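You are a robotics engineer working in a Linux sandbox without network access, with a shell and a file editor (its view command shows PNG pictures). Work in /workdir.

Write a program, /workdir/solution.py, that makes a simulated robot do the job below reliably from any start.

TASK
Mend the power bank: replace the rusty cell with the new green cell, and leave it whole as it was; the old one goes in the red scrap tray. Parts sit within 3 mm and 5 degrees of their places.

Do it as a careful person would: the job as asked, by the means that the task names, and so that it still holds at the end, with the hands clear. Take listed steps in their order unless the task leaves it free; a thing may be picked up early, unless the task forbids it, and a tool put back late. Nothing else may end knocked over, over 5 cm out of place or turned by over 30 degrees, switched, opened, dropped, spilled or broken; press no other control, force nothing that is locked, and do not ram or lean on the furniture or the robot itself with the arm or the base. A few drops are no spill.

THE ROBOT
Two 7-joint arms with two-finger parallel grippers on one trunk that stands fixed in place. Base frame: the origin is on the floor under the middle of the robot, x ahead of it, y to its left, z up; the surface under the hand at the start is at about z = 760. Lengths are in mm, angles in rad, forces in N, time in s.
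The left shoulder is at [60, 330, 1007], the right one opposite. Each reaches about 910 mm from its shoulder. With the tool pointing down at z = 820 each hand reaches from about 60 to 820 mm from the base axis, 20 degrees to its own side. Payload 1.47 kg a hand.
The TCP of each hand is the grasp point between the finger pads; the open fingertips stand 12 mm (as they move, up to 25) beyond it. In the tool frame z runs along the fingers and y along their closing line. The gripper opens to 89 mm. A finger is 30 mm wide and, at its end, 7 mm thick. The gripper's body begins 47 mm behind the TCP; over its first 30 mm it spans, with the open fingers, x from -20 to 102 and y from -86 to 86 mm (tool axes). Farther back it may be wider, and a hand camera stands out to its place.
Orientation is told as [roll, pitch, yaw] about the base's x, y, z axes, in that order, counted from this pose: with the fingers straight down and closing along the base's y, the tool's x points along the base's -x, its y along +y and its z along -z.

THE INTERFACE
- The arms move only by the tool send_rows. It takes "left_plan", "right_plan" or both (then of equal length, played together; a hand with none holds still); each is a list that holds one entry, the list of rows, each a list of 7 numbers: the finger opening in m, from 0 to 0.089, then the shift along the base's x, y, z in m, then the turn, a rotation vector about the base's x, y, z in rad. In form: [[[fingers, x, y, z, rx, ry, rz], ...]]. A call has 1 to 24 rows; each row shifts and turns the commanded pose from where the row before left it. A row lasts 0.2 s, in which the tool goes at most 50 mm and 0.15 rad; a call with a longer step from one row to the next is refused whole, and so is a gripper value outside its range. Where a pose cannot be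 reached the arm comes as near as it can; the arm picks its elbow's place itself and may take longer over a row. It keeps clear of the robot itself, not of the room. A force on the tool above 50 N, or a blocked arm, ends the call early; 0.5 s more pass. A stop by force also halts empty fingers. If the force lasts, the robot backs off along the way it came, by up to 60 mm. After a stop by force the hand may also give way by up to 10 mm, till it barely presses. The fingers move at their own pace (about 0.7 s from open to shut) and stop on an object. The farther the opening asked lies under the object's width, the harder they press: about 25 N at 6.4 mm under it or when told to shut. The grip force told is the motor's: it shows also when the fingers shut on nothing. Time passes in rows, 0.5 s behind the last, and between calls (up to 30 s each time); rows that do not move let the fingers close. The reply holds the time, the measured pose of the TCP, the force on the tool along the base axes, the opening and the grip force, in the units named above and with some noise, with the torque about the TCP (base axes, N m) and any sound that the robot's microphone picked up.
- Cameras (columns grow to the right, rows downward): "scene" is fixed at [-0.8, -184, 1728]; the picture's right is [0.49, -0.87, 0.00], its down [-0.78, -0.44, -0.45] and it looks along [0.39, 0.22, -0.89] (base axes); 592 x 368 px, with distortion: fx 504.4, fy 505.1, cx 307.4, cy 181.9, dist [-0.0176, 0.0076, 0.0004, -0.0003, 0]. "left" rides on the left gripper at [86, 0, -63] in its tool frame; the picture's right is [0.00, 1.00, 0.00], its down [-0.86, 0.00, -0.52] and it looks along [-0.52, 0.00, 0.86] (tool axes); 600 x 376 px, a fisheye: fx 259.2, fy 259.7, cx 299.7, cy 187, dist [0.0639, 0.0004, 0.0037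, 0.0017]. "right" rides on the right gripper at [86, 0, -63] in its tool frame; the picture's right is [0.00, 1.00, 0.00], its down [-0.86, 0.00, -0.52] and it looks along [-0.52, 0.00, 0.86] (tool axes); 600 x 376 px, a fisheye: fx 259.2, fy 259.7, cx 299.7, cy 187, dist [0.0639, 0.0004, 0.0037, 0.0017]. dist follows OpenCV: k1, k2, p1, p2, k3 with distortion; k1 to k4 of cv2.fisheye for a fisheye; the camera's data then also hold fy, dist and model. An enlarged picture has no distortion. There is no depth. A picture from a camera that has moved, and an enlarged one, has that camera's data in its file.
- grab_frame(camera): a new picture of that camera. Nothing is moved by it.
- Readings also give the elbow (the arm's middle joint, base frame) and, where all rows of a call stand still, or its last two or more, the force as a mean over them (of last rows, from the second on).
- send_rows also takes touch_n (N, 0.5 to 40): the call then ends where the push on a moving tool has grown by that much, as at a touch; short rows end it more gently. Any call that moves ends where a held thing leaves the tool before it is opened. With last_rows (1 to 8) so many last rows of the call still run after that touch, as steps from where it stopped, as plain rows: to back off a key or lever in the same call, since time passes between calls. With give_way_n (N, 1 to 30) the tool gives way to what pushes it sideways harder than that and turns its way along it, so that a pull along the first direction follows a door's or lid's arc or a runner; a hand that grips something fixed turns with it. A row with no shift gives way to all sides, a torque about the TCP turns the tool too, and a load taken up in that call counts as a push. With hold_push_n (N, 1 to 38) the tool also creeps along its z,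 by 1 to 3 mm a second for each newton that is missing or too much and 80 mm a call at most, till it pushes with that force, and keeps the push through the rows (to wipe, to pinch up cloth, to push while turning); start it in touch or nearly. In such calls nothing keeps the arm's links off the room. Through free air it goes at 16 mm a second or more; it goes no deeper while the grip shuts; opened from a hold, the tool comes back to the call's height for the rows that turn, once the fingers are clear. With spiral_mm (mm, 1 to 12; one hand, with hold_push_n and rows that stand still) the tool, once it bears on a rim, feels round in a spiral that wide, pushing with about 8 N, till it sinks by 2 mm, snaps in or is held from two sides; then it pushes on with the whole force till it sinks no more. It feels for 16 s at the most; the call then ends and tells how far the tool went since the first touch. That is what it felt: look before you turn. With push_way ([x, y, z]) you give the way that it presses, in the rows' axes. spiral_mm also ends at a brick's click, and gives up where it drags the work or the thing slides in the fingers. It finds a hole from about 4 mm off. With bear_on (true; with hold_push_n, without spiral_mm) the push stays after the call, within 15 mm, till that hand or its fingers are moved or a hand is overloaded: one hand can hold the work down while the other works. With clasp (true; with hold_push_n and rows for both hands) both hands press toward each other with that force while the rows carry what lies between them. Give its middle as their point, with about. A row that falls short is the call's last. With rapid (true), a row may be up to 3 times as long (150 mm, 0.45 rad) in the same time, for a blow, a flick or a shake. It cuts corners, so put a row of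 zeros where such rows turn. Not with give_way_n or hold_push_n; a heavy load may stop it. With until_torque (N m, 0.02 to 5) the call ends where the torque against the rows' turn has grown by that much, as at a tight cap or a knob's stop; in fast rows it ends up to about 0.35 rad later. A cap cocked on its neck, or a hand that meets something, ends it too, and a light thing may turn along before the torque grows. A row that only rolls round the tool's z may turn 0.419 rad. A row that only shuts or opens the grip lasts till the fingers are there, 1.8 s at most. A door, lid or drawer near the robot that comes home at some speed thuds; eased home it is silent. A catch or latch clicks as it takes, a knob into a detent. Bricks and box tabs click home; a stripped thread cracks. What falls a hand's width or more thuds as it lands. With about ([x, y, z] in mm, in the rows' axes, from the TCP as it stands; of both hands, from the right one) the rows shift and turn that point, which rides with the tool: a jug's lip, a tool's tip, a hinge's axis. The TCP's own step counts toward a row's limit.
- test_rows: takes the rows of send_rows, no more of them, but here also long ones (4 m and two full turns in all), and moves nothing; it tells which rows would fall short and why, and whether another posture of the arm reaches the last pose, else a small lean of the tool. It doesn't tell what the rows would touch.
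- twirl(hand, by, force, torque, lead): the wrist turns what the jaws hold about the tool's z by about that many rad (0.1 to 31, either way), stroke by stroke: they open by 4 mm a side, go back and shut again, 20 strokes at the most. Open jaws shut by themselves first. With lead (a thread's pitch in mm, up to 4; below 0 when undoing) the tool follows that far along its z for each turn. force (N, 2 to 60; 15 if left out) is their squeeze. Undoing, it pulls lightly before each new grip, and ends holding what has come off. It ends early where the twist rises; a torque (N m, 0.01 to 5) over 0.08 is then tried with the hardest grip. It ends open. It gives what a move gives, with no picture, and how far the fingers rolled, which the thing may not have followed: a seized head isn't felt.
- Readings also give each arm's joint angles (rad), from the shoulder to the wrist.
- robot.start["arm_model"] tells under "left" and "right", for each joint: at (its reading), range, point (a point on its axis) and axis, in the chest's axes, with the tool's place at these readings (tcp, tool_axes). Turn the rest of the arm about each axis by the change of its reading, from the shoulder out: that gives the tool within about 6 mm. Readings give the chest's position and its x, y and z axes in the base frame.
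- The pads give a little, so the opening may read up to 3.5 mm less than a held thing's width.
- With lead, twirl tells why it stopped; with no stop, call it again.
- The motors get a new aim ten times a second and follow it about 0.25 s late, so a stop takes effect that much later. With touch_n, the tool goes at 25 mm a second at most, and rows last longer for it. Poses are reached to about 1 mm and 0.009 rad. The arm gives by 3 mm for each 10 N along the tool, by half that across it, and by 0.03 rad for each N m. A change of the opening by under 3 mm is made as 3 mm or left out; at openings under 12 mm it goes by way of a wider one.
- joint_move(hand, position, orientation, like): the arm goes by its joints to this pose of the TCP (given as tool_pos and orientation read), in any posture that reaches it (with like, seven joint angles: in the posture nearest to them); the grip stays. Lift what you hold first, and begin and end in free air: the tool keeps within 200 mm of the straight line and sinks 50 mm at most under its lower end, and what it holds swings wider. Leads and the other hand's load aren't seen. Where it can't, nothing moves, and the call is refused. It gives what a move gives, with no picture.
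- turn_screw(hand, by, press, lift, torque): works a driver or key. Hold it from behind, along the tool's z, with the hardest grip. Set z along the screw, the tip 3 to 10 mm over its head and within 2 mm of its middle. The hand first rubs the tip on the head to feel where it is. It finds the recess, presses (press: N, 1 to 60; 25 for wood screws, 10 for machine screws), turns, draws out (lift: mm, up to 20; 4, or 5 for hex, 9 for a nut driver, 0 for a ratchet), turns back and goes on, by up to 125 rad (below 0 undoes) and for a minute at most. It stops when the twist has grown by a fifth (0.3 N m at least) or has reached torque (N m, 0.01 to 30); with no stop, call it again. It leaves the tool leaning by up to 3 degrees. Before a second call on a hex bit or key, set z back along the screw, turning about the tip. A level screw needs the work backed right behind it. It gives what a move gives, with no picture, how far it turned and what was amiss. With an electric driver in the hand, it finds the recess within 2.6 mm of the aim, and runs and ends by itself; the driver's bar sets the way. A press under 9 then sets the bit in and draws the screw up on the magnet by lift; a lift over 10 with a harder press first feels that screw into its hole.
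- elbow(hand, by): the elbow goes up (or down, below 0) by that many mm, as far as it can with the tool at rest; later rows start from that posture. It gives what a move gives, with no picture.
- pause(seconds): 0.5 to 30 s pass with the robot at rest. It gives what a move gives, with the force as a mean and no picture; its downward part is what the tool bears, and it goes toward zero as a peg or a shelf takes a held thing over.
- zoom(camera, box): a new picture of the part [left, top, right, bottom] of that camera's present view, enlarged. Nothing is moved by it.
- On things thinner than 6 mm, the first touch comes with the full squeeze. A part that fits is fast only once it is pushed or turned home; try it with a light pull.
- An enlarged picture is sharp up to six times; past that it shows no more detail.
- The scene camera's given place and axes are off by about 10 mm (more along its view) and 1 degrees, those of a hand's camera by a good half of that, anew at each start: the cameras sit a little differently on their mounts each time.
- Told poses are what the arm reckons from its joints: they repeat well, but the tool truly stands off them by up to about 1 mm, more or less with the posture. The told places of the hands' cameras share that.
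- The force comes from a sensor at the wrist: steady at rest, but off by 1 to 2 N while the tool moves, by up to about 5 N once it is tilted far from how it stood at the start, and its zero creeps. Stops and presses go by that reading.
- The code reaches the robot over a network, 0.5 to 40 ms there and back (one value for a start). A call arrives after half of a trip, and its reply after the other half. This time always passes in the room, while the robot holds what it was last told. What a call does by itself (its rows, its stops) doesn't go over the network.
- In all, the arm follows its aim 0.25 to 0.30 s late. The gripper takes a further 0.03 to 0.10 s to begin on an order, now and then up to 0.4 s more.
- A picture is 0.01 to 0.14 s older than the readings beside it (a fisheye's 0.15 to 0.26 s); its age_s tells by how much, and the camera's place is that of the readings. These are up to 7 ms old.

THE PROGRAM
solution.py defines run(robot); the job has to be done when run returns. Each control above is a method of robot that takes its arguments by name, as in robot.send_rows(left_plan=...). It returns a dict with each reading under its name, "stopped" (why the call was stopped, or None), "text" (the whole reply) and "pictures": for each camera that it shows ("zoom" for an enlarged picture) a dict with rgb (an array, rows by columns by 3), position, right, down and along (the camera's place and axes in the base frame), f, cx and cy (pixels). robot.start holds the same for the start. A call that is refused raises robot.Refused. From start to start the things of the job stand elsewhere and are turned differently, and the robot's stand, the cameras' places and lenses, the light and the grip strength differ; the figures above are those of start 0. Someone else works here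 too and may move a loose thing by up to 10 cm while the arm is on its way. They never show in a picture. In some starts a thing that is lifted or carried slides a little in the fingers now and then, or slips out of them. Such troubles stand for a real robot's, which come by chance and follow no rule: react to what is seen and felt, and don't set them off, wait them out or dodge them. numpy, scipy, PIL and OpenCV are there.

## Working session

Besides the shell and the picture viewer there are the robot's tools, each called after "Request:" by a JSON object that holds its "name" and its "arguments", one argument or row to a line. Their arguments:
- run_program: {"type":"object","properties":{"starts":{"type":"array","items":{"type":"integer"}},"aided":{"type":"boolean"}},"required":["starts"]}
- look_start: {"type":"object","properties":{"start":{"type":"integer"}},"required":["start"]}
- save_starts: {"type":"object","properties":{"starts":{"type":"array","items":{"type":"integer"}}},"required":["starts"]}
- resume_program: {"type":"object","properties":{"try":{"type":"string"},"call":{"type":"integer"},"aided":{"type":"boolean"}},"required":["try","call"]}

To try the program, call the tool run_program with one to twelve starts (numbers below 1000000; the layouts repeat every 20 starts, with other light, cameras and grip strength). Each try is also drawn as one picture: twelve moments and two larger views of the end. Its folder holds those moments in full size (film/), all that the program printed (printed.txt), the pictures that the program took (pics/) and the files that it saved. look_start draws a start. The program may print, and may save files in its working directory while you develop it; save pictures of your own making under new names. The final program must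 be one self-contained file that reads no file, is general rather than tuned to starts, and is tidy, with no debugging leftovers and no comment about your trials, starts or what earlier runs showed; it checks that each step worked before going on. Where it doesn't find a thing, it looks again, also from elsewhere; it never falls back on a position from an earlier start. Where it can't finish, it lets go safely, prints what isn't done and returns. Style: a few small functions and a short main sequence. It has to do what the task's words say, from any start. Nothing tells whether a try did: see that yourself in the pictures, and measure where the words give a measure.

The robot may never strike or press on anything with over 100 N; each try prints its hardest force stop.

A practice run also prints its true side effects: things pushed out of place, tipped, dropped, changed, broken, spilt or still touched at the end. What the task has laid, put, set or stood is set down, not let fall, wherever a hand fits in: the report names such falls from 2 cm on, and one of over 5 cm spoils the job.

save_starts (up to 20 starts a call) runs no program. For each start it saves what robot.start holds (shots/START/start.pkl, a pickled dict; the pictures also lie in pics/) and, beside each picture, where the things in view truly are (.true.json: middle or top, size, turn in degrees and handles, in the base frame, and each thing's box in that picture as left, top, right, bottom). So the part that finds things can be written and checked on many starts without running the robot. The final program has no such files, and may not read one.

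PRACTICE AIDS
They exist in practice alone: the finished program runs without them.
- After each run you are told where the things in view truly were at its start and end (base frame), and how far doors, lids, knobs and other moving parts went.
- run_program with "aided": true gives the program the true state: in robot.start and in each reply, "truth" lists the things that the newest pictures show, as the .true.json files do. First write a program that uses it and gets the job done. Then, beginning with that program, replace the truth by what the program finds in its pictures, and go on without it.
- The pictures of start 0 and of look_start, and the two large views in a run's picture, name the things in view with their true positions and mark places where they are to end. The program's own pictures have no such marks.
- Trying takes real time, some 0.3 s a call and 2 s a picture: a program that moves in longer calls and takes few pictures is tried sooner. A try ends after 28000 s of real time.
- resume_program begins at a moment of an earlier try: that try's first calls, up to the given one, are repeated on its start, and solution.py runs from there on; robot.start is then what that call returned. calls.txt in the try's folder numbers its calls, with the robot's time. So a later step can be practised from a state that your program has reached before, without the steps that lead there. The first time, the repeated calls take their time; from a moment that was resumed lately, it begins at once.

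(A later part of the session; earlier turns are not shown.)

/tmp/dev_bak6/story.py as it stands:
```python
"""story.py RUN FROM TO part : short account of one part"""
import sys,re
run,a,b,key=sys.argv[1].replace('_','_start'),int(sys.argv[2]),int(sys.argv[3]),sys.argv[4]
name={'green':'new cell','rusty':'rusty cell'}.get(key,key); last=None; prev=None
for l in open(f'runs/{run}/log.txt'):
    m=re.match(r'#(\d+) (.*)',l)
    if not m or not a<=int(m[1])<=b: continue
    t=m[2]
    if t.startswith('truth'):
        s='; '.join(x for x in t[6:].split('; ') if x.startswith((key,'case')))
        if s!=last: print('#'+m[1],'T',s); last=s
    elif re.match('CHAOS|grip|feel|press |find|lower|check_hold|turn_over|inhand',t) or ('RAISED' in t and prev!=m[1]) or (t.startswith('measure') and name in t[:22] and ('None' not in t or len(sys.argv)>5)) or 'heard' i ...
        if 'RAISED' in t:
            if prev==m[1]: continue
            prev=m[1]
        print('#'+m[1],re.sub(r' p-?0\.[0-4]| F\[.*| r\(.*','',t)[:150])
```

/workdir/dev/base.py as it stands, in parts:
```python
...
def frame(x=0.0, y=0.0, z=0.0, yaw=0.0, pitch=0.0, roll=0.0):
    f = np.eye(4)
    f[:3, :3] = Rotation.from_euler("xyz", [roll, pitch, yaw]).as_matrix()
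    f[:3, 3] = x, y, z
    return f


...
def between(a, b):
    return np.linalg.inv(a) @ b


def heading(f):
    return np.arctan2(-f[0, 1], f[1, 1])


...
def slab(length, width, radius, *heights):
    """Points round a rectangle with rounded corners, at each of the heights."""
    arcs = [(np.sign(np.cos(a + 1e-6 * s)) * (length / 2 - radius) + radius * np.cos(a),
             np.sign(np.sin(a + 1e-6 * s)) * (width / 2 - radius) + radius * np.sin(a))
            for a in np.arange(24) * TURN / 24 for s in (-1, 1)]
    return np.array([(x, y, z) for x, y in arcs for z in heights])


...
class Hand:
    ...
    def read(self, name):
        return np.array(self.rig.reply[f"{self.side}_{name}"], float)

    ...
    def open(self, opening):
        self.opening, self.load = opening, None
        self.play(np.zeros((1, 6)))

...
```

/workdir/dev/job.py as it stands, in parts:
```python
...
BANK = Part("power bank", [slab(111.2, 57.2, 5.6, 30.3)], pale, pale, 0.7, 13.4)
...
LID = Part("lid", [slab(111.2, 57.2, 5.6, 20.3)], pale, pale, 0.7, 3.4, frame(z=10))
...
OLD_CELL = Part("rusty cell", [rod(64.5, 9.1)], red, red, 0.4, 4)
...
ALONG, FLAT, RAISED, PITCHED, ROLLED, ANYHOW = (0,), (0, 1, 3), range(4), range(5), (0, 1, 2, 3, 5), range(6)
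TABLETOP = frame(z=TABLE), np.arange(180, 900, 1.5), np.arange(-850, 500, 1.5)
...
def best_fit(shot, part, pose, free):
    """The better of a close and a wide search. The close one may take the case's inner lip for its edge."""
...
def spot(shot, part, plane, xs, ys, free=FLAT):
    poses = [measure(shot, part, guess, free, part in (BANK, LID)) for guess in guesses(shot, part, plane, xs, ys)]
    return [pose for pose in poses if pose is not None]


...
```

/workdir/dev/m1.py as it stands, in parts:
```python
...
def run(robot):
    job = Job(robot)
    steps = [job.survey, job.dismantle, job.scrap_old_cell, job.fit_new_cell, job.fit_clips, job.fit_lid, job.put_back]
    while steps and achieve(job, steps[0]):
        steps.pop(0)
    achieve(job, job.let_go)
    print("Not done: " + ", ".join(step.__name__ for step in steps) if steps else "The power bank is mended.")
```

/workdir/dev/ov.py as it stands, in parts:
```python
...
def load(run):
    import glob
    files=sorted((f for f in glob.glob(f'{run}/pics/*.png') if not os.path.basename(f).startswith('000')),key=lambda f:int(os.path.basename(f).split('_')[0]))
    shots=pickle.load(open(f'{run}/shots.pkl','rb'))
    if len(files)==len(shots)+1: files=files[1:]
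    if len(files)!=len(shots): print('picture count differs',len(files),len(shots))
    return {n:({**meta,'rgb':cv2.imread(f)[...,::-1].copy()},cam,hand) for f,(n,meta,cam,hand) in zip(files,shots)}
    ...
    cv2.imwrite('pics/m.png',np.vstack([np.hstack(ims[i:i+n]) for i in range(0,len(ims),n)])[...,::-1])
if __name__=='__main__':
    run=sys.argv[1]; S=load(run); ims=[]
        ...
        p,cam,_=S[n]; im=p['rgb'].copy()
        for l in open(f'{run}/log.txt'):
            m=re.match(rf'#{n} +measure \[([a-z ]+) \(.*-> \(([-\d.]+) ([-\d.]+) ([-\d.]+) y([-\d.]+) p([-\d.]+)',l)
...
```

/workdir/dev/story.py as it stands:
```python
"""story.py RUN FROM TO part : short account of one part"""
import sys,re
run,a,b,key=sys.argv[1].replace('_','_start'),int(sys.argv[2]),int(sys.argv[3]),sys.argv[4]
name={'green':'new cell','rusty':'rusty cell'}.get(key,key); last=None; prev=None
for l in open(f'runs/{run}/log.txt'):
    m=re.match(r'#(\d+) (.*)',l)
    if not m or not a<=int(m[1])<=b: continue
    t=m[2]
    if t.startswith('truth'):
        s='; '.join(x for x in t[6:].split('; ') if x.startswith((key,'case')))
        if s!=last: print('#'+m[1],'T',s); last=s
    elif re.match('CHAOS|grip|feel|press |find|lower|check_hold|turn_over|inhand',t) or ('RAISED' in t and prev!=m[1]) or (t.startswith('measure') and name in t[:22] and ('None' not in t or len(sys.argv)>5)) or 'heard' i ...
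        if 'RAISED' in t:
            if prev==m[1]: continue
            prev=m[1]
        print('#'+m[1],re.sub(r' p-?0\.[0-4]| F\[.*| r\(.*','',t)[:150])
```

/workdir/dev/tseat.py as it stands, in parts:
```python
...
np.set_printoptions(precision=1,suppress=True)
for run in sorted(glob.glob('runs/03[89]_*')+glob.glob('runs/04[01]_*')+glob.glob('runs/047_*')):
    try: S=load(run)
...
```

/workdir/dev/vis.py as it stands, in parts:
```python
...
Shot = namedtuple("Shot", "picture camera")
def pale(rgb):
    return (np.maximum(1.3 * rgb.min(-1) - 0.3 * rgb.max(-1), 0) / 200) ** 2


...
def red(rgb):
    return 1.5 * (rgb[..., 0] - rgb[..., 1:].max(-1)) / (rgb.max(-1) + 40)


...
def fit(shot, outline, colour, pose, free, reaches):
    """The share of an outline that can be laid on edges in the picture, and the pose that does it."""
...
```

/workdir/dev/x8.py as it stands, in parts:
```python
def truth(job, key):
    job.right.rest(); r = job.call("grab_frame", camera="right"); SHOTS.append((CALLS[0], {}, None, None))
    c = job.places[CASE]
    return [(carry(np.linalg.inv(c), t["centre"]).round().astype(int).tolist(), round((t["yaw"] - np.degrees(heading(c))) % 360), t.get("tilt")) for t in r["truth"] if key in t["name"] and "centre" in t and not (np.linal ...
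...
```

```bash
cd /workdir && sed -n '/^#67 /,/^#77 /p' runs/055_start80/log.txt | grep -E "measure|truth" | cut -c1-190; echo; sed -n '/^#66 /,/^#150 /p' runs/055_start81/log.txt | grep -E "measure|truth|grip|RAISED" | uniq -f1 | cut -c1-190 | head -48
```

```text
#73 truth case [322 -298 813] -90/27; green [511 -167 769] 2/0; lid [323 -313 819] -90/33
#73 measure [case (321.7 -291.8 801.8 y90.0 p-25.8)] 5 -> None 0.00 0.00 0.00 0.33 0.15 0.28
#73 measure [lid (321.7 -296.1 810.8 y90.0 p-25.8)] 4 -> None 0.59 0.57
#73 measure [lid (321.7 -296.1 810.8 y-90.0 p25.8)] 4 -> None 0.59 0.57
#73 measure [end clip (321.7 -333.5 805.5 y90.0 p-25.8)] 4 -> None 0.00 0.00 0.19 0.19
#73 measure [end clip (321.8 -268.7 836.8 y-90.0 p25.8)] 4 -> None 0.00 0.00 0.56 0.54
#73 measure [end clip (397.4 -237.3 850.1 y92.1 p-25.7)] 4 -> (395.9 -255.2 859.8 y90.7 p-25.8) 0.32 0.74 0.28 0.79
#73 measure [end clip (363.0 -224.7 856.2 y-159.2 p8.0)] 4 -> None 0.38 0.35 0.27 0.38
#73 measure [middle clip (321.7 -295.7 823.7 y90.0 p-25.8)] 4 -> None 0.00 0.00 0.00 0.18
#73 measure [middle clip (321.7 -306.5 818.5 y-90.0 p25.8)] 4 -> None 0.00 0.00 0.17 0.18
#73 measure [middle clip (397.4 -237.3 850.1 y92.1 p-25.7)] 4 -> (395.9 -255.2 859.8 y90.7 p-25.8) 0.32 0.74 0.28 0.79
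#73 measure [middle clip (363.0 -224.7 856.2 y-159.2 p8.0)] 4 -> None 0.38 0.35 0.27 0.38

#66 travel [(374.1 -345.2 796.1 y90.0 p-0.3)] RAISED the lid slipped out of the fingers
#66 lower [(374.0 -345.5 760.0 y90.0 p-0.0)] RAISED the lid slipped out of the fingers
#66 draw_off [] RAISED the lid slipped out of the fingers
#66 dismantle [] RAISED the lid slipped out of the fingers
#72 truth case [374 -191 813] -90/26; green [416 -38 769] -133/0; green [389 -178 818] -90/26; clip [374 -164 840] -90/26; lid [374 -236 801] -89/36; rusty [360 -178 819] -90/26
#72 measure [case (373.8 -186.5 801.5 y89.6 p-25.1)] 5 -> (374.0 -198.4 813.9 y-91.0 p15.9) 0.29 0.19 0.30 0.36 0.38 0.42
#72 measure [lid (374.1 -201.1 823.5 y89.0 p-15.9)] 4 -> None 0.16 0.23
#72 measure [lid (374.1 -201.1 823.5 y-91.0 p15.9)] 4 -> None 0.16 0.23
#72 measure [lid (372.5 -230.5 815.2 y89.0 p-15.9)] 4 -> None 0.17 0.35 0.17 0.00 0.00 0.00 0.00 0.00
#72 measure [lid (372.5 -233.3 814.4 y89.0 p-15.9)] 4 -> None 0.16 0.27 0.15 0.00 0.31 0.00 0.00 0.00
#72 measure [lid (373.5 -129.9 843.8 y178.9 p-0.6)] 4 -> None 0.28 0.37 0.39 0.24 0.21 0.39 0.32 0.21
#72 measure [end clip (373.5 -238.9 824.8 y89.0 p-15.9)] 4 -> None 0.19 0.19 0.19 0.19
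#72 measure [end clip (374.9 -169.7 844.4 y-91.0 p15.9)] 4 -> (373.8 -163.7 836.4 y-86.3 p15.8) 0.96 0.49 0.96 0.96
#72 measure [end clip (374.3 -172.6 842.0 y-91.0 p15.9)] 4 -> (373.8 -163.7 836.4 y-86.1 p15.8) 0.70 0.93 0.97 0.94
#72 measure [end clip (449.1 -134.0 852.6 y90.5 p-15.9)] 4 -> (443.2 -156.4 864.6 y90.5 p-15.9) 0.77 0.82 0.35 0.84
#72 measure [end clip (451.5 -134.0 852.6 y-91.0 p15.9)] 4 -> (442.0 -155.4 864.2 y-89.6 p15.9) 0.70 0.83 0.42 0.82
#72 measure [middle clip (374.3 -198.5 836.2 y89.0 p-15.9)] 4 -> None 0.53 0.44 0.54 0.54
#72 measure [middle clip (374.1 -210.1 833.0 y-91.0 p15.9)] 4 -> None 0.00 0.00 0.41 0.54
#72 measure [middle clip (374.3 -172.6 842.0 y-91.0 p15.9)] 4 -> (373.8 -163.7 836.4 y-86.1 p15.8) 0.70 0.93 0.97 0.94
#72 measure [middle clip (449.1 -134.0 852.6 y90.5 p-15.9)] 4 -> (443.2 -156.4 864.6 y90.5 p-15.9) 0.77 0.82 0.35 0.84
#72 measure [middle clip (451.5 -134.0 852.6 y-91.0 p15.9)] 4 -> (442.0 -155.4 864.2 y-89.6 p15.9) 0.70 0.83 0.42 0.82
#77 grip [end clip (373.8 -163.7 836.4 y93.7 p-15.8)] -> None r(374.5 -169.1 857.2 y93.4 p-16.1) F[-0.4  0.4  1.2] op49.1/27.6
#88 truth case [374 -191 813] -90/26; green [416 -38 769] -133/0; green [389 -178 818] -90/26; lid [374 -243 800] -90/33; rusty [360 -178 818] -90/26
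#88 measure [case (373.8 -197.9 813.4 y89.1 p-15.7)] 5 -> (373.2 -187.6 817.4 y-90.8 p0.2) 0.42 0.33 0.42 0.41 0.44 0.43
#88 measure [lid (373.3 -187.7 827.4 y89.2 p-0.2)] 4 -> None 0.00 0.19
#88 measure [lid (373.3 -187.7 827.4 y-90.8 p0.2)] 4 -> None 0.00 0.19
#88 measure [lid (379.8 -118.8 827.6 y179.2 p-0.5)] 4 -> None 0.15 0.28 0.17 0.23 0.23 0.42 0.23 0.28
#88 measure [lid (373.0 -248.2 827.2 y-90.8 p0.2)] 4 -> None 0.00 0.24 0.00 0.00 0.00 0.00 0.00 0.00
#88 measure [lid (379.3 -115.3 827.6 y179.2 p-0.5)] 4 -> None 0.33 0.30 0.29 0.18 0.26 0.46 0.29 0.31
#88 measure [lid (373.9 -112.2 827.6 y179.2 p-0.5)] 4 -> None 0.34 0.39 0.26 0.21 0.28 0.37 0.23 0.31
#88 measure [lid (373.0 -245.2 827.2 y89.2 p-0.2)] 4 -> None 0.00 0.23 0.00 0.00 0.00 0.00 0.00 0.00
#88 measure [middle clip (373.5 -181.7 838.9 y89.2 p-0.2)] 4 -> None 0.00 0.00 0.00 0.17
#88 measure [middle clip (373.3 -193.7 838.9 y-90.8 p0.2)] 4 -> None 0.00 0.00 0.00 0.17
#88 measure [middle clip (360.8 -180.1 837.5 y-178.7 p-0.5)] 4 -> None 0.53 0.55 0.48 0.49
#88 measure [middle clip (387.5 -178.4 837.3 y179.2 p-0.5)] 4 -> None 0.36 0.36 0.44 0.41
#94 grip [case (373.2 -187.6 817.4 y89.2 p-0.2)] -> None r(372.8 -218.2 840.9 y89.3 p-0.1) F[ 0.   0.4 -0.2] op58.4/27.5
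#114 truth case [379 -186 773] -87/0; green [416 -38 769] -133/0; clip [375 -346 763] -93/0; lid [469 -369 770] -90/0
#114 measure [case (468.7 -306.1 760.0 y90.2 p-0.0)] 3 -> None 0.19 0.00
#116 truth case [379 -186 773] -87/0; green [416 -38 769] -133/0; green [393 -171 772] -87/9; clip [375 -346 763] -93/0; clip [379 -192 785] -87/0; lid [469 -369 770] -90/0; rusty [363 -172 
#119 measure [case (379.5 -185.5 760.0 y90.0 p-0.0)] 3 -> (379.0 -186.7 760.0 y-89.1 p-0.0) 0.88 0.87
#119 measure [case (380.2 -189.2 760.0 y90.0 p-0.0)] 3 -> (378.6 -186.8 760.0 y-83.8 p-0.0) 0.86 0.86
#121 truth case [379 -186 773] -87/0; green [416 -38 769] -133/0; green [393 -171 772] -87/9; clip [375 -346 763] -93/0; clip [379 -192 785] -87/0; lid [469 -369 770] -90/0; rusty [363 -172 
#121 measure [case (379.0 -186.7 760.0 y-89.1 p-0.0)] 3 -> (378.4 -186.8 760.0 y-88.1 p-0.0) 0.57 0.79
#125 truth case [379 -186 773] -87/0; green [416 -38 769] -133/0; green [393 -171 772] -87/9; clip [375 -346 763] -93/0; clip [379 -192 785] -87/0; lid [469 -369 770] -90/0; rusty [363 -172 
#125 measure [case (379.0 -186.7 760.0 y-89.1 p-0.0)] 3 -> (378.8 -186.7 760.0 y-88.0 p-0.0) 0.69 0.71
#135 grip [rusty cell (363.8 -172.2 762.6 y-88.0 p-0.0)] -> None r(363.8 -172.3 794.8 y-87.7 p-0.1) F[0.7 1.2 2.6] op18.1/27.8
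#140 truth case [380 223 800] -92/4; green [416 -38 769] -133/0; green [395 238 799] -92/13; clip [375 -346 763] -93/0; clip [380 217 812] -92/4; lid [469 -369 770] -90/0; rusty [365 238 802
#140 measure [scrap tray (366.1 252.2 760.0 y88.9 p-0.0)] 3 -> None 0.00 0.17
```

```bash
cd /workdir && python dev/story.py 055_83 64 150 lid | grep -E " T |CHAOS" | head; python dev/story.py 055_83 335 365 lid | head -12; echo; python dev/story.py 055_84 220 300 rusty x | head -36
```

```text
#66 CHAOS drops lid (313.2 -380.2 841.5 y-89.2 p25.4)
#74 T case [314 -368 814] -89/26; lid [314 -383 820] -90/32
#97 T case [314 -368 812] -89/26; lid [410 -482 770] -90/0
#132 T case [314 -368 811] -89/26; lid [410 -482 770] -90/0
#143 CHAOS drops case (313.0 -361.0 809.3 y90.7 p-23.1)
#337 T case [314 -365 773] -88/0; lid [403 -361 805] -87/0
#337 inhand lid [ -1.1  -0.8 -15. ] yaw 0 tilt 0 hold (-0.2 0.0 25.2 y180.0)
#339 inhand lid [ -1.1  -0.8 -15. ] yaw 0 tilt 0 hold (-0.2 0.0 25.2 y180.0)
#339 check_hold [] RAISED the lid has slid in the fingers
#343 feel [(314.7 -520.8 773.2 y90.0)] -> 11.9
#343 lower [(314.7 -521.0 760.0 y-90.0)] -> -0.1 
#349 T case [314 -365 773] -88/0; lid [315 -522 770] -90/0
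#353 measure [lid (314.6 -521.0 760.0 y-90.0)] 3 -> (313.9 -521.3 760.0 y-89.5) 0.99 1.00
#357 feel [(313.9 -521.3 784.9 y90.5) 3] -> -0.2
#358 grip [lid (313.9 -521.3 760.0 y-89.5)] -> None
#363 T case [314 -365 773] -88/0; lid [403 -361 806] -87/0
#363 inhand lid [ -0.5  -0.5 -14.4] yaw 0 tilt 0 hold (0.1 0.0 24.8 y-180.0)

#222 CHAOS drops rusty cell (470.2 169.3 790.4 y-76.7)
#224 travel [(473.1 247.5 820.0 y-95.0 p14.4)] RAISED the rusty cell slipped out of the fingers
#229 T case [481 -213 773] -77/0; rusty [495 169 769] -74/84
#238 measure [rusty cell (861.0 371.4 760.0 y3.8)] 3 -> (863.7 371.5 760.0 y2.8) 0.67 0.59
#238 measure [rusty cell (877.7 132.8 760.0 y153.4)] 3 -> (893.1 127.0 760.0 y154.0) 0.71 0.81
#238 measure [rusty cell (818.5 401.5 760.0 y9.5)] 3 -> (831.4 405.0 760.0 y17.0) 0.52 0.55
#238 measure [rusty cell (816.0 98.7 760.0 y153.4)] 3 -> (826.2 94.5 760.0 y153.4) 0.50 0.51
#238 measure [rusty cell (463.5 330.8 760.0 y20.4)] 3 -> None 0.29 0.30
#242 measure [rusty cell (876.0 -127.7 760.0 y90.0)] 3 -> None 0.38 0.37
#242 measure [rusty cell (709.6 -131.5 760.0 y80.5)] 3 -> (709.0 -131.4 760.0 y80.5) 0.68 0.67
#242 measure [rusty cell (702.0 -421.8 760.0 y90.0)] 3 -> None 0.00 0.00
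#242 measure [rusty cell (874.5 -129.3 760.0 y86.4)] 3 -> (878.3 -137.1 760.0 y88.1) 0.38 0.48
#242 measure [rusty cell (486.1 332.5 760.0 y177.3)] 3 -> (476.2 338.2 760.0 y175.3) 0.42 0.53
#242 measure [rusty cell (584.8 -256.3 780.0 y103.2)] 4 -> None 0.00 0.00
#244 measure [rusty cell (476.2 338.2 760.0 y175.3)] 3 -> (477.4 335.2 760.0 y179.0) 0.48 0.49 0.46 0.20 0.16 0.46 0.48 0.29
#244 find [rusty cell] -> (476.2 338.2 760.0 y-4.7) 
#248 measure [rusty cell (476.2 338.2 760.0 y-4.7)] 3 -> None 0.00 0.00 0.00 0.00 0.00 0.28 0.31 0.51
#250 measure [rusty cell (819.3 -650.5 760.0 y91.8)] 3 -> None 0.00 0.00
#250 measure [rusty cell (801.8 -166.8 760.0 y90.0)] 3 -> None 0.00 0.36
#250 measure [rusty cell (766.5 -576.2 760.0 y90.0)] 3 -> None 0.00 0.00
#250 measure [rusty cell (699.0 -525.2 760.0 y90.0)] 3 -> None 0.00 0.00
#250 measure [rusty cell (477.3 259.3 760.0 y81.5)] 3 -> None 0.00 0.00
#252 measure [rusty cell (802.1 -167.5 760.0 y85.6)] 3 -> (812.3 -163.5 760.0 y85.6) 0.00 0.43
#252 measure [rusty cell (820.2 -648.4 760.0 y81.9)] 3 -> None 0.00 0.00
#252 measure [rusty cell (766.5 -576.2 760.0 y90.0)] 3 -> None 0.00 0.00
#252 measure [rusty cell (699.7 -526.0 760.0 y80.0)] 3 -> None 0.00 0.00
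#252 measure [rusty cell (479.1 254.3 760.0 y75.3)] 3 -> None 0.00 0.00
#254 measure [rusty cell (812.3 -163.5 760.0 y85.6)] 3 -> (813.3 -165.9 760.0 y85.6) 0.38 0.41 0.41 0.28 0.17 0.41 0.23 0.23
#254 find [rusty cell] -> (812.3 -163.5 760.0 y-94.4) 
#261 measure [rusty cell (812.3 -163.5 760.0 y-94.4)] 3 -> None 0.00 0.17 0.00 0.00 0.00 0.21 0.17 0.17
#263 measure [rusty cell (813.8 -178.0 760.0 y90.0)] 3 -> (818.8 -177.2 760.0 y84.1) 0.38 0.41
#263 measure [rusty cell (688.8 -212.4 760.0 y80.3)] 3 -> None 0.00 0.00
#263 measure [rusty cell (444.8 214.4 760.0 y145.8)] 3 -> (453.8 208.3 760.0 y140.3) 0.71 0.80
#263 measure [rusty cell (735.7 -82.3 760.0 y83.3)] 3 -> (735.6 -83.5 760.0 y83.1) 0.69 0.68
#265 measure [rusty cell (818.8 -177.2 760.0 y84.1)] 3 -> None 0.19 0.21 0.00 0.00 0.00 0.29 0.00 0.00
#267 measure [rusty cell (735.6 -83.5 760.0 y83.1)] 3 -> None 0.00 0.09 0.00 0.00 0.00 0.10 0.12 0.09
```

```bash
cd /workdir && python dev/ov.py runs/055_start83 339 353 && cp pics/m.png pics/m1.png && python dev/ov.py runs/055_start84 229 231 238 263 2>&1 | tail -1; grep -E "^#(339|365) " runs/055_start83/log.txt | grep measure | cut -c1-200; python - <<'E'
import pickle
print([s[0] for s in pickle.load(open('/workdir/runs/055_start84/shots.pkl','rb')) if 220<s[0]<270])
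E
```

```text
KeyError: 231
#339 measure [lid (402.2 -360.1 794.8 y-87.2 p0.0)] 3 -> None 0.66 0.33 0.00 0.66 0.66 0.36
#365 measure [lid (402.5 -360.4 795.7 y-87.1 p-0.0)] 3 -> None 0.62 0.31 0.00 0.62 0.64 0.37
[229, 233, 235, 238, 242, 244, 248, 250, 252, 254, 261, 263, 265, 267, 269]
```

View /workdir/pics/m1.png

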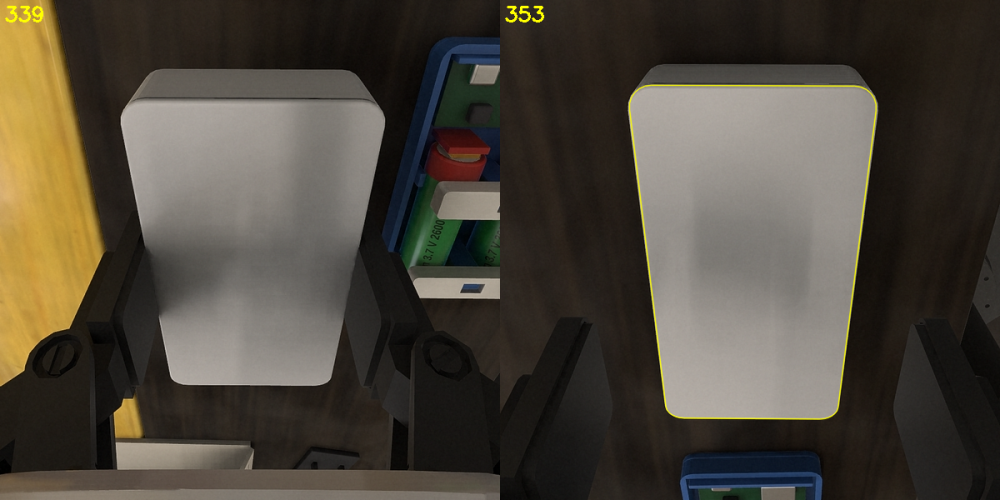

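```bash
cd /workdir && cat > dev/thand.py <<'E'
import sys,glob
want=sys.argv[1]; sys.argv=sys.argv[:1]
exec(open('dev/ov.py').read().split("if __name__")[0])
np.set_printoptions(precision=1,suppress=True)
part={'lid':LID,'power bank':BANK}[want]; free=(0,2,4) if part is LID else PITCHED
top=part.outlines[0][0,2]; OUT=[part.outlines[0],slab(111.2,57.2,5.6,top-20.3,top)]
for run in sorted(glob.glob('runs/03[89]_*')+glob.glob('runs/04[01]_*')+glob.glob('runs/05[125]_*')):
    S=load(run); L=open(f'{run}/log.txt').read().split('\n'); seen=0
    for i,l in enumerate(L[:-2]):
        m=re.match(rf'#(\d+) measure \[{want} \(([-\d.]+) ([-\d.]+) ([-\d.]+) y([-\d.]+) p([-\d.]+)',l)
        if m and 'check_hold' in L[i+1] and seen<1:
            seen+=1
            v=list(map(float,m.groups()[1:])); pose=frame(*v[:3],*np.radians(v[3:])); p,cam,hand=S[int(m[1])]; out=[]
            for o in OUT:
                part.outlines=[o]; s,q=best_fit(Shot(p,cam),part,pose,free); d=between(pose,q)
                out.append(f'{s:.2f} {d[0,3]:5.1f} {d[2,3]:5.1f} {np.degrees(-d[2,0]):5.1f}')
            print(run[5:].replace('start',''),' | '.join(out))
E
python dev/thand.py lid | sort -k2 | awk 'NR<=14||NR%5==0'; echo; python dev/thand.py "power bank" | sort -k2 | awk 'NR<=8||NR%8==0'
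```

```text
055_83 0.66   1.3   2.1  -1.5 | 0.63   0.9   2.1  -1.7
039_57 0.72  -0.3  -0.3   0.5 | 0.68  -0.1  -0.4   0.9
038_45 0.74   2.0   1.6  -0.7 | 0.82   0.9   0.2   0.6
040_4 0.76  -1.4   1.0   0.4 | 0.93  -0.2  -0.1  -0.3
041_3 0.82  -0.6  -0.3   0.6 | 0.82  -0.6  -0.3   0.7
055_82 0.84  -0.3   0.3   0.2 | 0.89   0.2  -0.3  -0.3
039_61 0.85   0.2  -0.5  -0.5 | 0.81   0.2  -0.7  -0.7
051_62 0.86  -0.5  -0.2  -0.1 | 0.86  -1.1   0.6   0.5
038_48 0.88   0.3   0.3  -0.0 | 0.88   0.4   0.5  -0.3
052_79 0.88   0.4   0.3   0.2 | 0.88   0.5   0.7  -0.4
040_8 0.88   0.4   0.5  -0.0 | 0.89   0.4   0.5  -0.1
052_77 0.88   0.5   0.6   0.0 | 0.89   0.3   0.4   0.2
051_68 0.89   0.0  -0.3   0.5 | 0.91  -0.2  -0.4   0.5
051_65 0.89   0.1  -0.5   0.4 | 0.86   0.2  -0.7   0.7
052_73 0.91   0.1   0.2   0.1 | 0.91   0.1   0.2   0.2
039_50 0.92   0.2   0.2  -0.2 | 0.92   0.3   0.2  -0.2
051_70 0.93   0.3   0.5   0.5 | 0.94   0.1   0.3   0.7
040_0 0.93  -0.0  -0.3   0.2 | 0.93  -0.1  -0.4   0.2
039_53 0.94   0.1   0.1  -0.1 | 0.94  -0.2  -0.2   0.1
039_51 0.95   0.5   0.4  -0.4 | 0.95  -0.0  -0.2   0.2

052_77 0.74   0.6   0.8   0.0 | 0.61   0.5   0.9  -0.2
040_4 0.78  -1.2   0.7   0.8 | 0.93  -0.3  -0.3  -0.1
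039_61 0.85  -0.1  -0.2  -0.2 | 0.68   0.1  -0.2  -0.1
051_70 0.86   0.5   0.7   0.1 | 0.90   0.2   0.4   0.4
040_12 0.86  -0.2   0.3  -0.1 | 0.78   0.0   0.3  -0.0
039_60 0.87   0.1   0.7  -0.1 | 0.92  -0.1   0.6  -0.1
055_80 0.87   0.3   0.5  -0.3 | 0.93   0.4   0.4  -0.1
039_51 0.88   0.4  -0.1  -0.3 | 0.93   0.4   0.1  -0.5
052_79 0.90   0.3   0.5   0.0 | 0.86   0.1   0.5  -0.1
040_2 0.91  -0.1   0.2   0.3 | 0.91  -0.1   0.0   0.0
051_66 0.93   0.0  -0.4   0.0 | 0.93  -0.4  -0.5   0.1
051_68 0.93   0.5  -0.3  -0.3 | 0.93   0.2  -0.4  -0.3
040_6 0.93  -0.3   0.0   0.2 | 0.94  -0.1   0.0   0.4
```

```bash
cd /workdir && for p in "clip" "new cell"; do echo $p; grep -h -B1 "check_hold" runs/03[3-9]*/log.txt runs/04[01]*/log.txt runs/05[125]*/log.txt | grep "measure \[[a-z ]*$p" | sed 's/.*-> //; s/([^)]*)//; s/None//' | awk '{m=0; for(i=1;i<=NF;i++) if($i>m)m=$i; print m}' | sort -n | awk '{a[NR]=$1} END{for(i=1;i<=12;i++) printf "%s ",a[i]; print "... median",a[int(NR/2)],"n",NR}'; done; python dev/ov.py runs/055_start84 229 235 238 263
```

```text
clip
0.69 0.70 0.71 0.75 0.76 0.76 0.76 0.76 0.78 0.78 0.78 0.78 ... median 0.86 n 190
new cell
0.50 0.51 0.54 0.54 0.56 0.56 0.57 0.58 0.58 0.59 0.62 0.62 ... median 0.71 n 72
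```

View /workdir/pics/m.png

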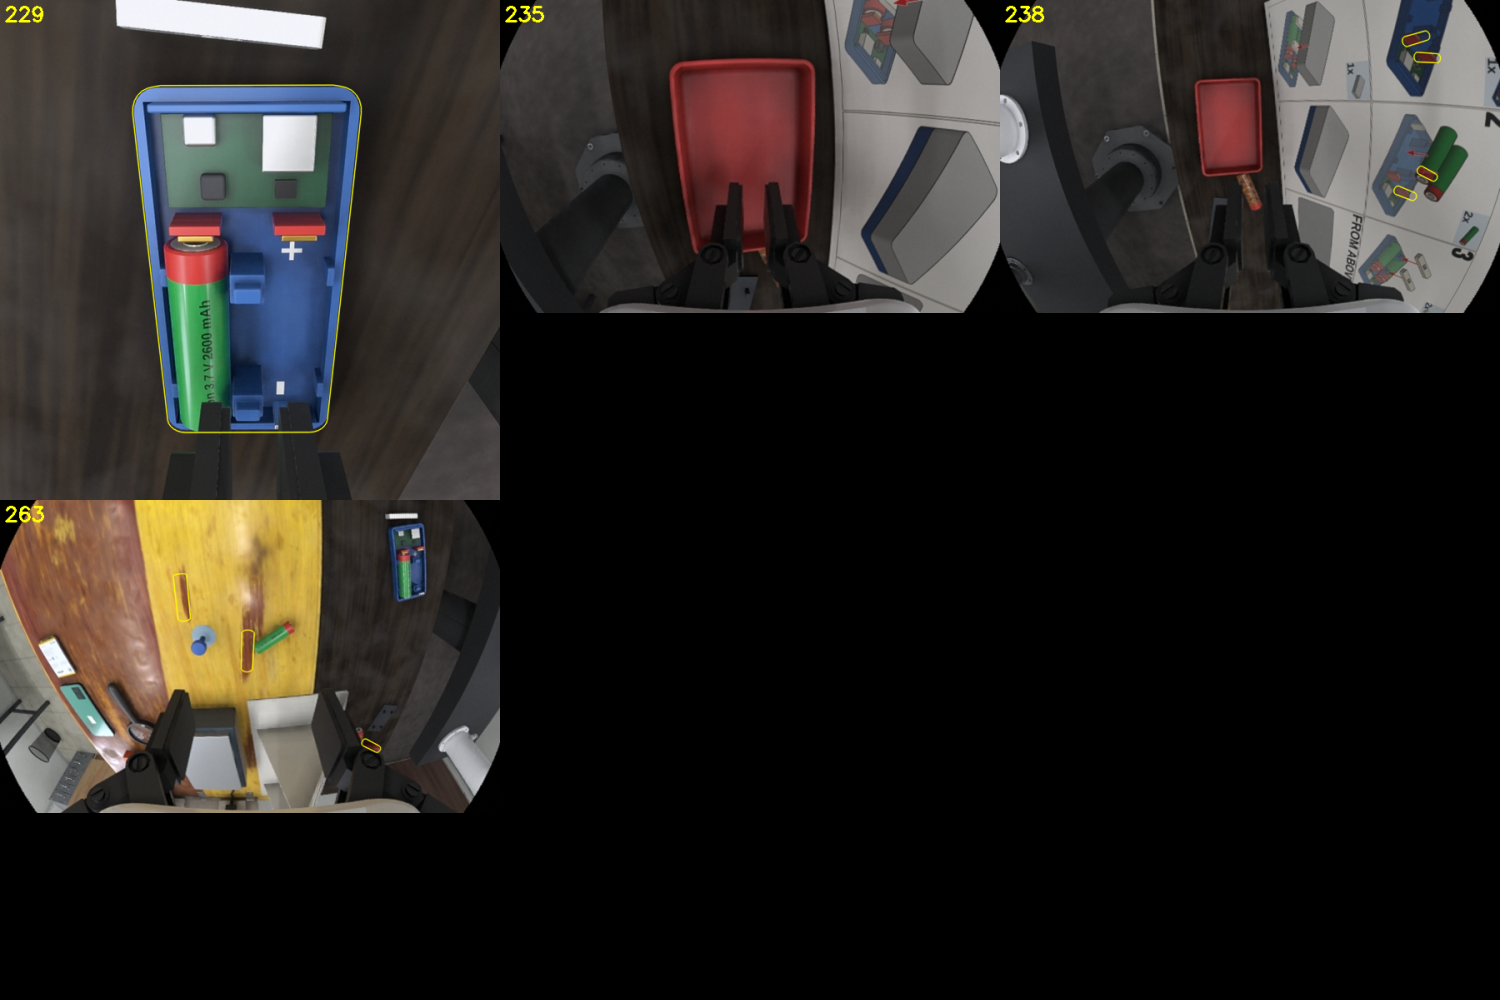

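```bash
cd /workdir && python - <<'E'
s=open('dev/thand.py').read()
s=s.replace("for o in OUT:\n","for o,c in ((OUT[0],pale),(OUT[1],pale),(OUT[0],lambda r:pale(r)**.5),(OUT[1],lambda r:pale(r)**.5)):\n").replace("part.outlines=[o];","part.outlines=[o]; part.colour=c;")
open('dev/thand2.py','w').write(s)
E
python dev/thand2.py lid > /tmp/o.txt; sort -k2 /tmp/o.txt | head -7; python dev/thand2.py "power bank" > /tmp/o2.txt; sort -k2 /tmp/o2.txt | head -4; python - <<'E'
import numpy as np
for f in ('/tmp/o.txt','/tmp/o2.txt'):
    a=np.array([[float(v) for v in l.replace('|','').split()[1:]] for l in open(f)]).reshape(-1,4,4)
    print('min score',a[:,:,0].min(0),'rms',np.sqrt((a[:,:,1:]**2).mean(0)).round(2).tolist(),'max',np.abs(a[:,:,1:]).max(0).tolist())
E
```

```text
055_83 0.66   1.3   2.1  -1.5 | 0.63   0.9   2.1  -1.7 | 0.70   1.7   2.3  -1.4 | 0.68   1.0   2.1  -1.7
039_57 0.72  -0.3  -0.3   0.5 | 0.68  -0.1  -0.4   0.9 | 0.71   2.6   2.6  -1.1 | 0.75   0.3   0.0   0.6
038_45 0.74   2.0   1.6  -0.7 | 0.82   0.9   0.2   0.6 | 0.76   2.4   1.7  -0.5 | 0.88   1.0   0.3   0.5
040_4 0.76  -1.4   1.0   0.4 | 0.93  -0.2  -0.1  -0.3 | 0.76  -1.6   1.2   0.4 | 0.93  -0.3   0.1  -0.3
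041_3 0.82  -0.6  -0.3   0.6 | 0.82  -0.6  -0.3   0.7 | 0.78   0.6   1.0  -0.3 | 0.88  -0.5  -0.2   0.7
055_82 0.84  -0.3   0.3   0.2 | 0.89   0.2  -0.3  -0.3 | 0.91  -0.8   0.5   0.1 | 0.94   0.1  -0.2  -0.4
039_61 0.85   0.2  -0.5  -0.5 | 0.81   0.2  -0.7  -0.7 | 0.78  -1.1   0.6   0.3 | 0.88   0.0  -0.5  -0.6
052_77 0.74   0.6   0.8   0.0 | 0.61   0.5   0.9  -0.2 | 0.93   0.8   0.7   0.3 | 0.93   0.8   0.9   0.1
040_4 0.78  -1.2   0.7   0.8 | 0.93  -0.3  -0.3  -0.1 | 0.93  -0.9   0.1   0.1 | 0.94  -0.4  -0.1   0.0
039_61 0.85  -0.1  -0.2  -0.2 | 0.68   0.1  -0.2  -0.1 | 0.92  -0.1  -0.1  -0.2 | 0.93   0.1  -0.2  -0.2
051_70 0.86   0.5   0.7   0.1 | 0.90   0.2   0.4   0.4 | 0.88   0.6   0.8   0.1 | 0.93   0.3   0.6   0.3
min score [0.66 0.63 0.7  0.68] rms [[0.6, 1.03, 0.39], [0.4, 1.0, 0.48], [0.99, 1.17, 0.4], [0.48, 1.05, 0.49]] max [[2.0, 5.4, 1.5], [1.1, 5.4, 1.7], [2.6, 5.2, 1.4], [1.2, 5.7, 1.7]]
min score [0.74 0.61 0.87 0.91] rms [[0.5, 0.39, 0.24], [0.4, 0.35, 0.22], [0.65, 0.43, 0.21], [0.46, 0.4, 0.25]] max [[1.2, 0.8, 0.8], [1.2, 0.9, 0.6], [1.5, 0.9, 0.6], [1.3, 0.9, 0.6]]
```

```bash
cd /workdir && cat > /tmp/t.py <<'E'
import sys; sys.argv=sys.argv[:1]
exec(open('dev/ov.py').read().split("if __name__")[0])
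np.set_printoptions(precision=1,suppress=True,linewidth=200)
S=load('runs/055_start83'); p,cam,hand=S[339]; shot=Shot(p,cam)
pose=frame(402.2,-360.1,794.8,np.radians(-87.2)); o=slab(111.2,57.2,5.6,0,20.3); c=lambda r:pale(r)**.5
for free in ((0,2,4),(0,1,2,4),(0,1,2,3,4)):
    s,q=fit(shot,o,c,pose,free,(10,5,2.5,1.5)); d=between(pose,q); print(s,d[:3,3],np.degrees([heading(d),-d[2,0]]))
E
python /tmp/t.py; grep -h "inhand lid" runs/051*/log.txt | uniq -f1 | cut -c1-90 | head -8; grep calibrate runs/055_start83/log.txt; sed -n '/^#32[5-9] /,/^#337 /p' runs/055_start83/log.txt | grep -E "measure|truth|grip" | cut -c1-170
```

```text
0.66875 [1.3 0.  1.9] [ 0.  -1.7]
0.93125 [ 0.6 -0.7  0.8] [ 0.  -0.8]
0.9375 [ 0.6 -0.8  0.7] [ 0.4 -0.7]
#320 inhand lid [ -0.5  -0.3 -13.8] yaw 0 tilt 0 hold (0.2 -0.0 24.6 y-0.0 p-0.0)
#322 inhand lid [ -0.5  -0.3 -13.9] yaw 0 tilt 0 hold (0.2 -0.0 24.6 y-0.0 p-0.0)
#333 inhand lid [ -0.8   0.4 -20.5] yaw 0 tilt 0 hold (0.8 -0.0 24.8 y-0.0 p0.1)
#320 inhand lid [  0.2   0.4 -14.1] yaw 0 tilt 0 hold (-0.0 -0.0 24.7 y-180.0 p-0.0)
#327 inhand lid [  0.3  -0.2 -15.3] yaw 0 tilt 0 hold (-0.7 0.0 25.3 y-0.0 p-0.0)
#360 inhand lid [ -0.1  -0.5 -14.4] yaw 0 tilt 0 hold (0.4 0.0 24.8 y0.0 p-0.0)
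#294 inhand lid [ -1.    0.2 -14.2] yaw 0 tilt 0 hold (-0.3 -0.0 24.6 y-180.0 p-0.0)
#324 inhand lid [  0.3  -0.4 -13.1] yaw 0 tilt 0 hold (-0.5 -0.0 24.5 y-180.0 p-0.0)
#36 calibrate [(371.0 -281.3 760.0 y-41.6 p0.0)] -> None (374.4 -283.2 760.0 y-40.7 p-0.0)
#326 truth case [314 -365 773] -88/0; green [299 -350 772] -88/9; lid [316 -522 770] -90/0
#326 measure [lid (315.3 -520.9 760.0 y-89.9 p0.0)] 3 -> (314.7 -520.5 760.0 y-89.5 p-0.0) 1.00 1.00
#332 grip [lid (314.7 -520.5 760.0 y-89.5 p-0.0)] -> None r(314.1 -520.3 785.2 y90.5 p-0.1) F[ 0.3  0.1 -0.1] op58.0/24.0
#337 truth case [314 -365 773] -88/0; green [299 -350 772] -88/9; green [328 -350 772] -88/9; clip [313 -329 785] -88/0; clip [314 -371 785] -88/0; lid [403 -361 805] -87
```

```bash
cd /workdir && sed -i 's/free=(0,2,4) if part is LID else PITCHED/free=PITCHED/; s/out.append(f.{s:.2f} {d\[0,3\]:5.1f}/out.append(f'"'"'{s:.2f} {d[0,3]:5.1f} {d[1,3]:5.1f} {np.degrees(heading(d)):5.1f}/' dev/thand.py && python dev/thand.py lid > /tmp/o.txt; sort -k2 /tmp/o.txt | head -5; python - <<'E'
import numpy as np
a=np.array([[float(v) for v in l.replace('|','').split()[1:]] for l in open('/tmp/o.txt')]).reshape(-1,2,6)
b=a[np.arange(len(a)),a[:,:,0].argmax(1)]
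for c in (a[:,0],a[:,1],b): print('min',c[:,0].min(),'mean',c[:,1:].mean(0).round(2),'rms',np.sqrt((c[:,1:]**2).mean(0)).round(2),'max',np.abs(c[:,1:]).max(0))
E
cat > /tmp/t.py <<'E'
import sys,glob; sys.argv=sys.argv[:1]
exec(open('dev/ov.py').read().split("if __name__")[0])
def ruddy(rgb): return np.minimum(red(rgb), 3 * (rgb[..., 1] - rgb[..., 2]) / (rgb.max(-1) + 40))
for run,lo,hi in [('055_start84',230,330)]+[(r[5:],0,0) for r in sorted(glob.glob('runs/040_*'))]:
    L=open(f'runs/{run}/log.txt').read().split('\n'); S=load('runs/'+run); tr={}
    for l in L:
        m=re.match(r'#(\d+) truth.*rusty \[(\d+) (-?\d+) (769)\]',l)
        if m: tr[int(m[1])]=np.array([float(m[2]),float(m[3])])
    for n in [n for n in S if n in tr and S[n][0].get('model')=='fisheye'][:7]:
        out=[]
        for tint in (red,rusty):
            OLD_CELL.tint=tint; ps=spot(Shot(*S[n][:2]),OLD_CELL,*TABLETOP); hit=[np.linalg.norm(q[:2,3]-tr[n])<12 for q in ps]
            out.append(f'{sum(hit)} true {len(hit)-sum(hit)} false')
        print(run,n,tr[n],out)
E
python /tmp/t.py
```

```text
051_67 0.81   0.7  -0.8   1.4  -4.8  -0.2 | 0.94   0.3  -0.1  -0.2  -5.4   0.5
055_83 0.88   0.0  -0.8   0.2   0.7  -0.6 | 0.89   0.1  -0.8   0.1   0.6  -0.4
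038_48 0.88   0.2  -0.3   0.1   0.3  -0.0 | 0.88   0.2  -0.2   0.1   0.2  -0.0
040_8 0.88   0.4   0.0   0.3   0.3   0.3 | 0.89   0.3   0.1  -0.1   0.4  -0.0
052_77 0.88   0.4   0.1  -0.2   0.5   0.2 | 0.89   0.2   0.1  -0.3   0.3   0.3
min 0.81 mean [ 0.13 -0.08  0.   -0.02  0.03] rms [0.43 0.32 0.35 0.85 0.25] max [1.1 0.8 1.4 4.8 0.6]
min 0.88 mean [ 0.09 -0.06 -0.08 -0.05  0.04] rms [0.39 0.3  0.17 0.91 0.26] max [1.2 0.9 0.4 5.4 0.6]
min 0.88 mean [ 0.08 -0.06 -0.04 -0.06  0.06] rms [0.39 0.31 0.26 0.92 0.27] max [1.1 0.9 0.7 5.4 0.6]
055_start84 235 [495. 169.] ['0 true 0 false', '0 true 0 false']
055_start84 238 [495. 169.] ['0 true 4 false', '1 true 0 false']
055_start84 242 [495. 169.] ['0 true 3 false', '2 true 1 false']
055_start84 250 [495. 169.] ['0 true 0 false', '2 true 0 false']
055_start84 252 [495. 169.] ['0 true 1 false', '1 true 1 false']
055_start84 263 [495. 169.] ['0 true 3 false', '1 true 2 false']
055_start84 271 [495. 169.] ['0 true 2 false', '1 true 0 false']
```

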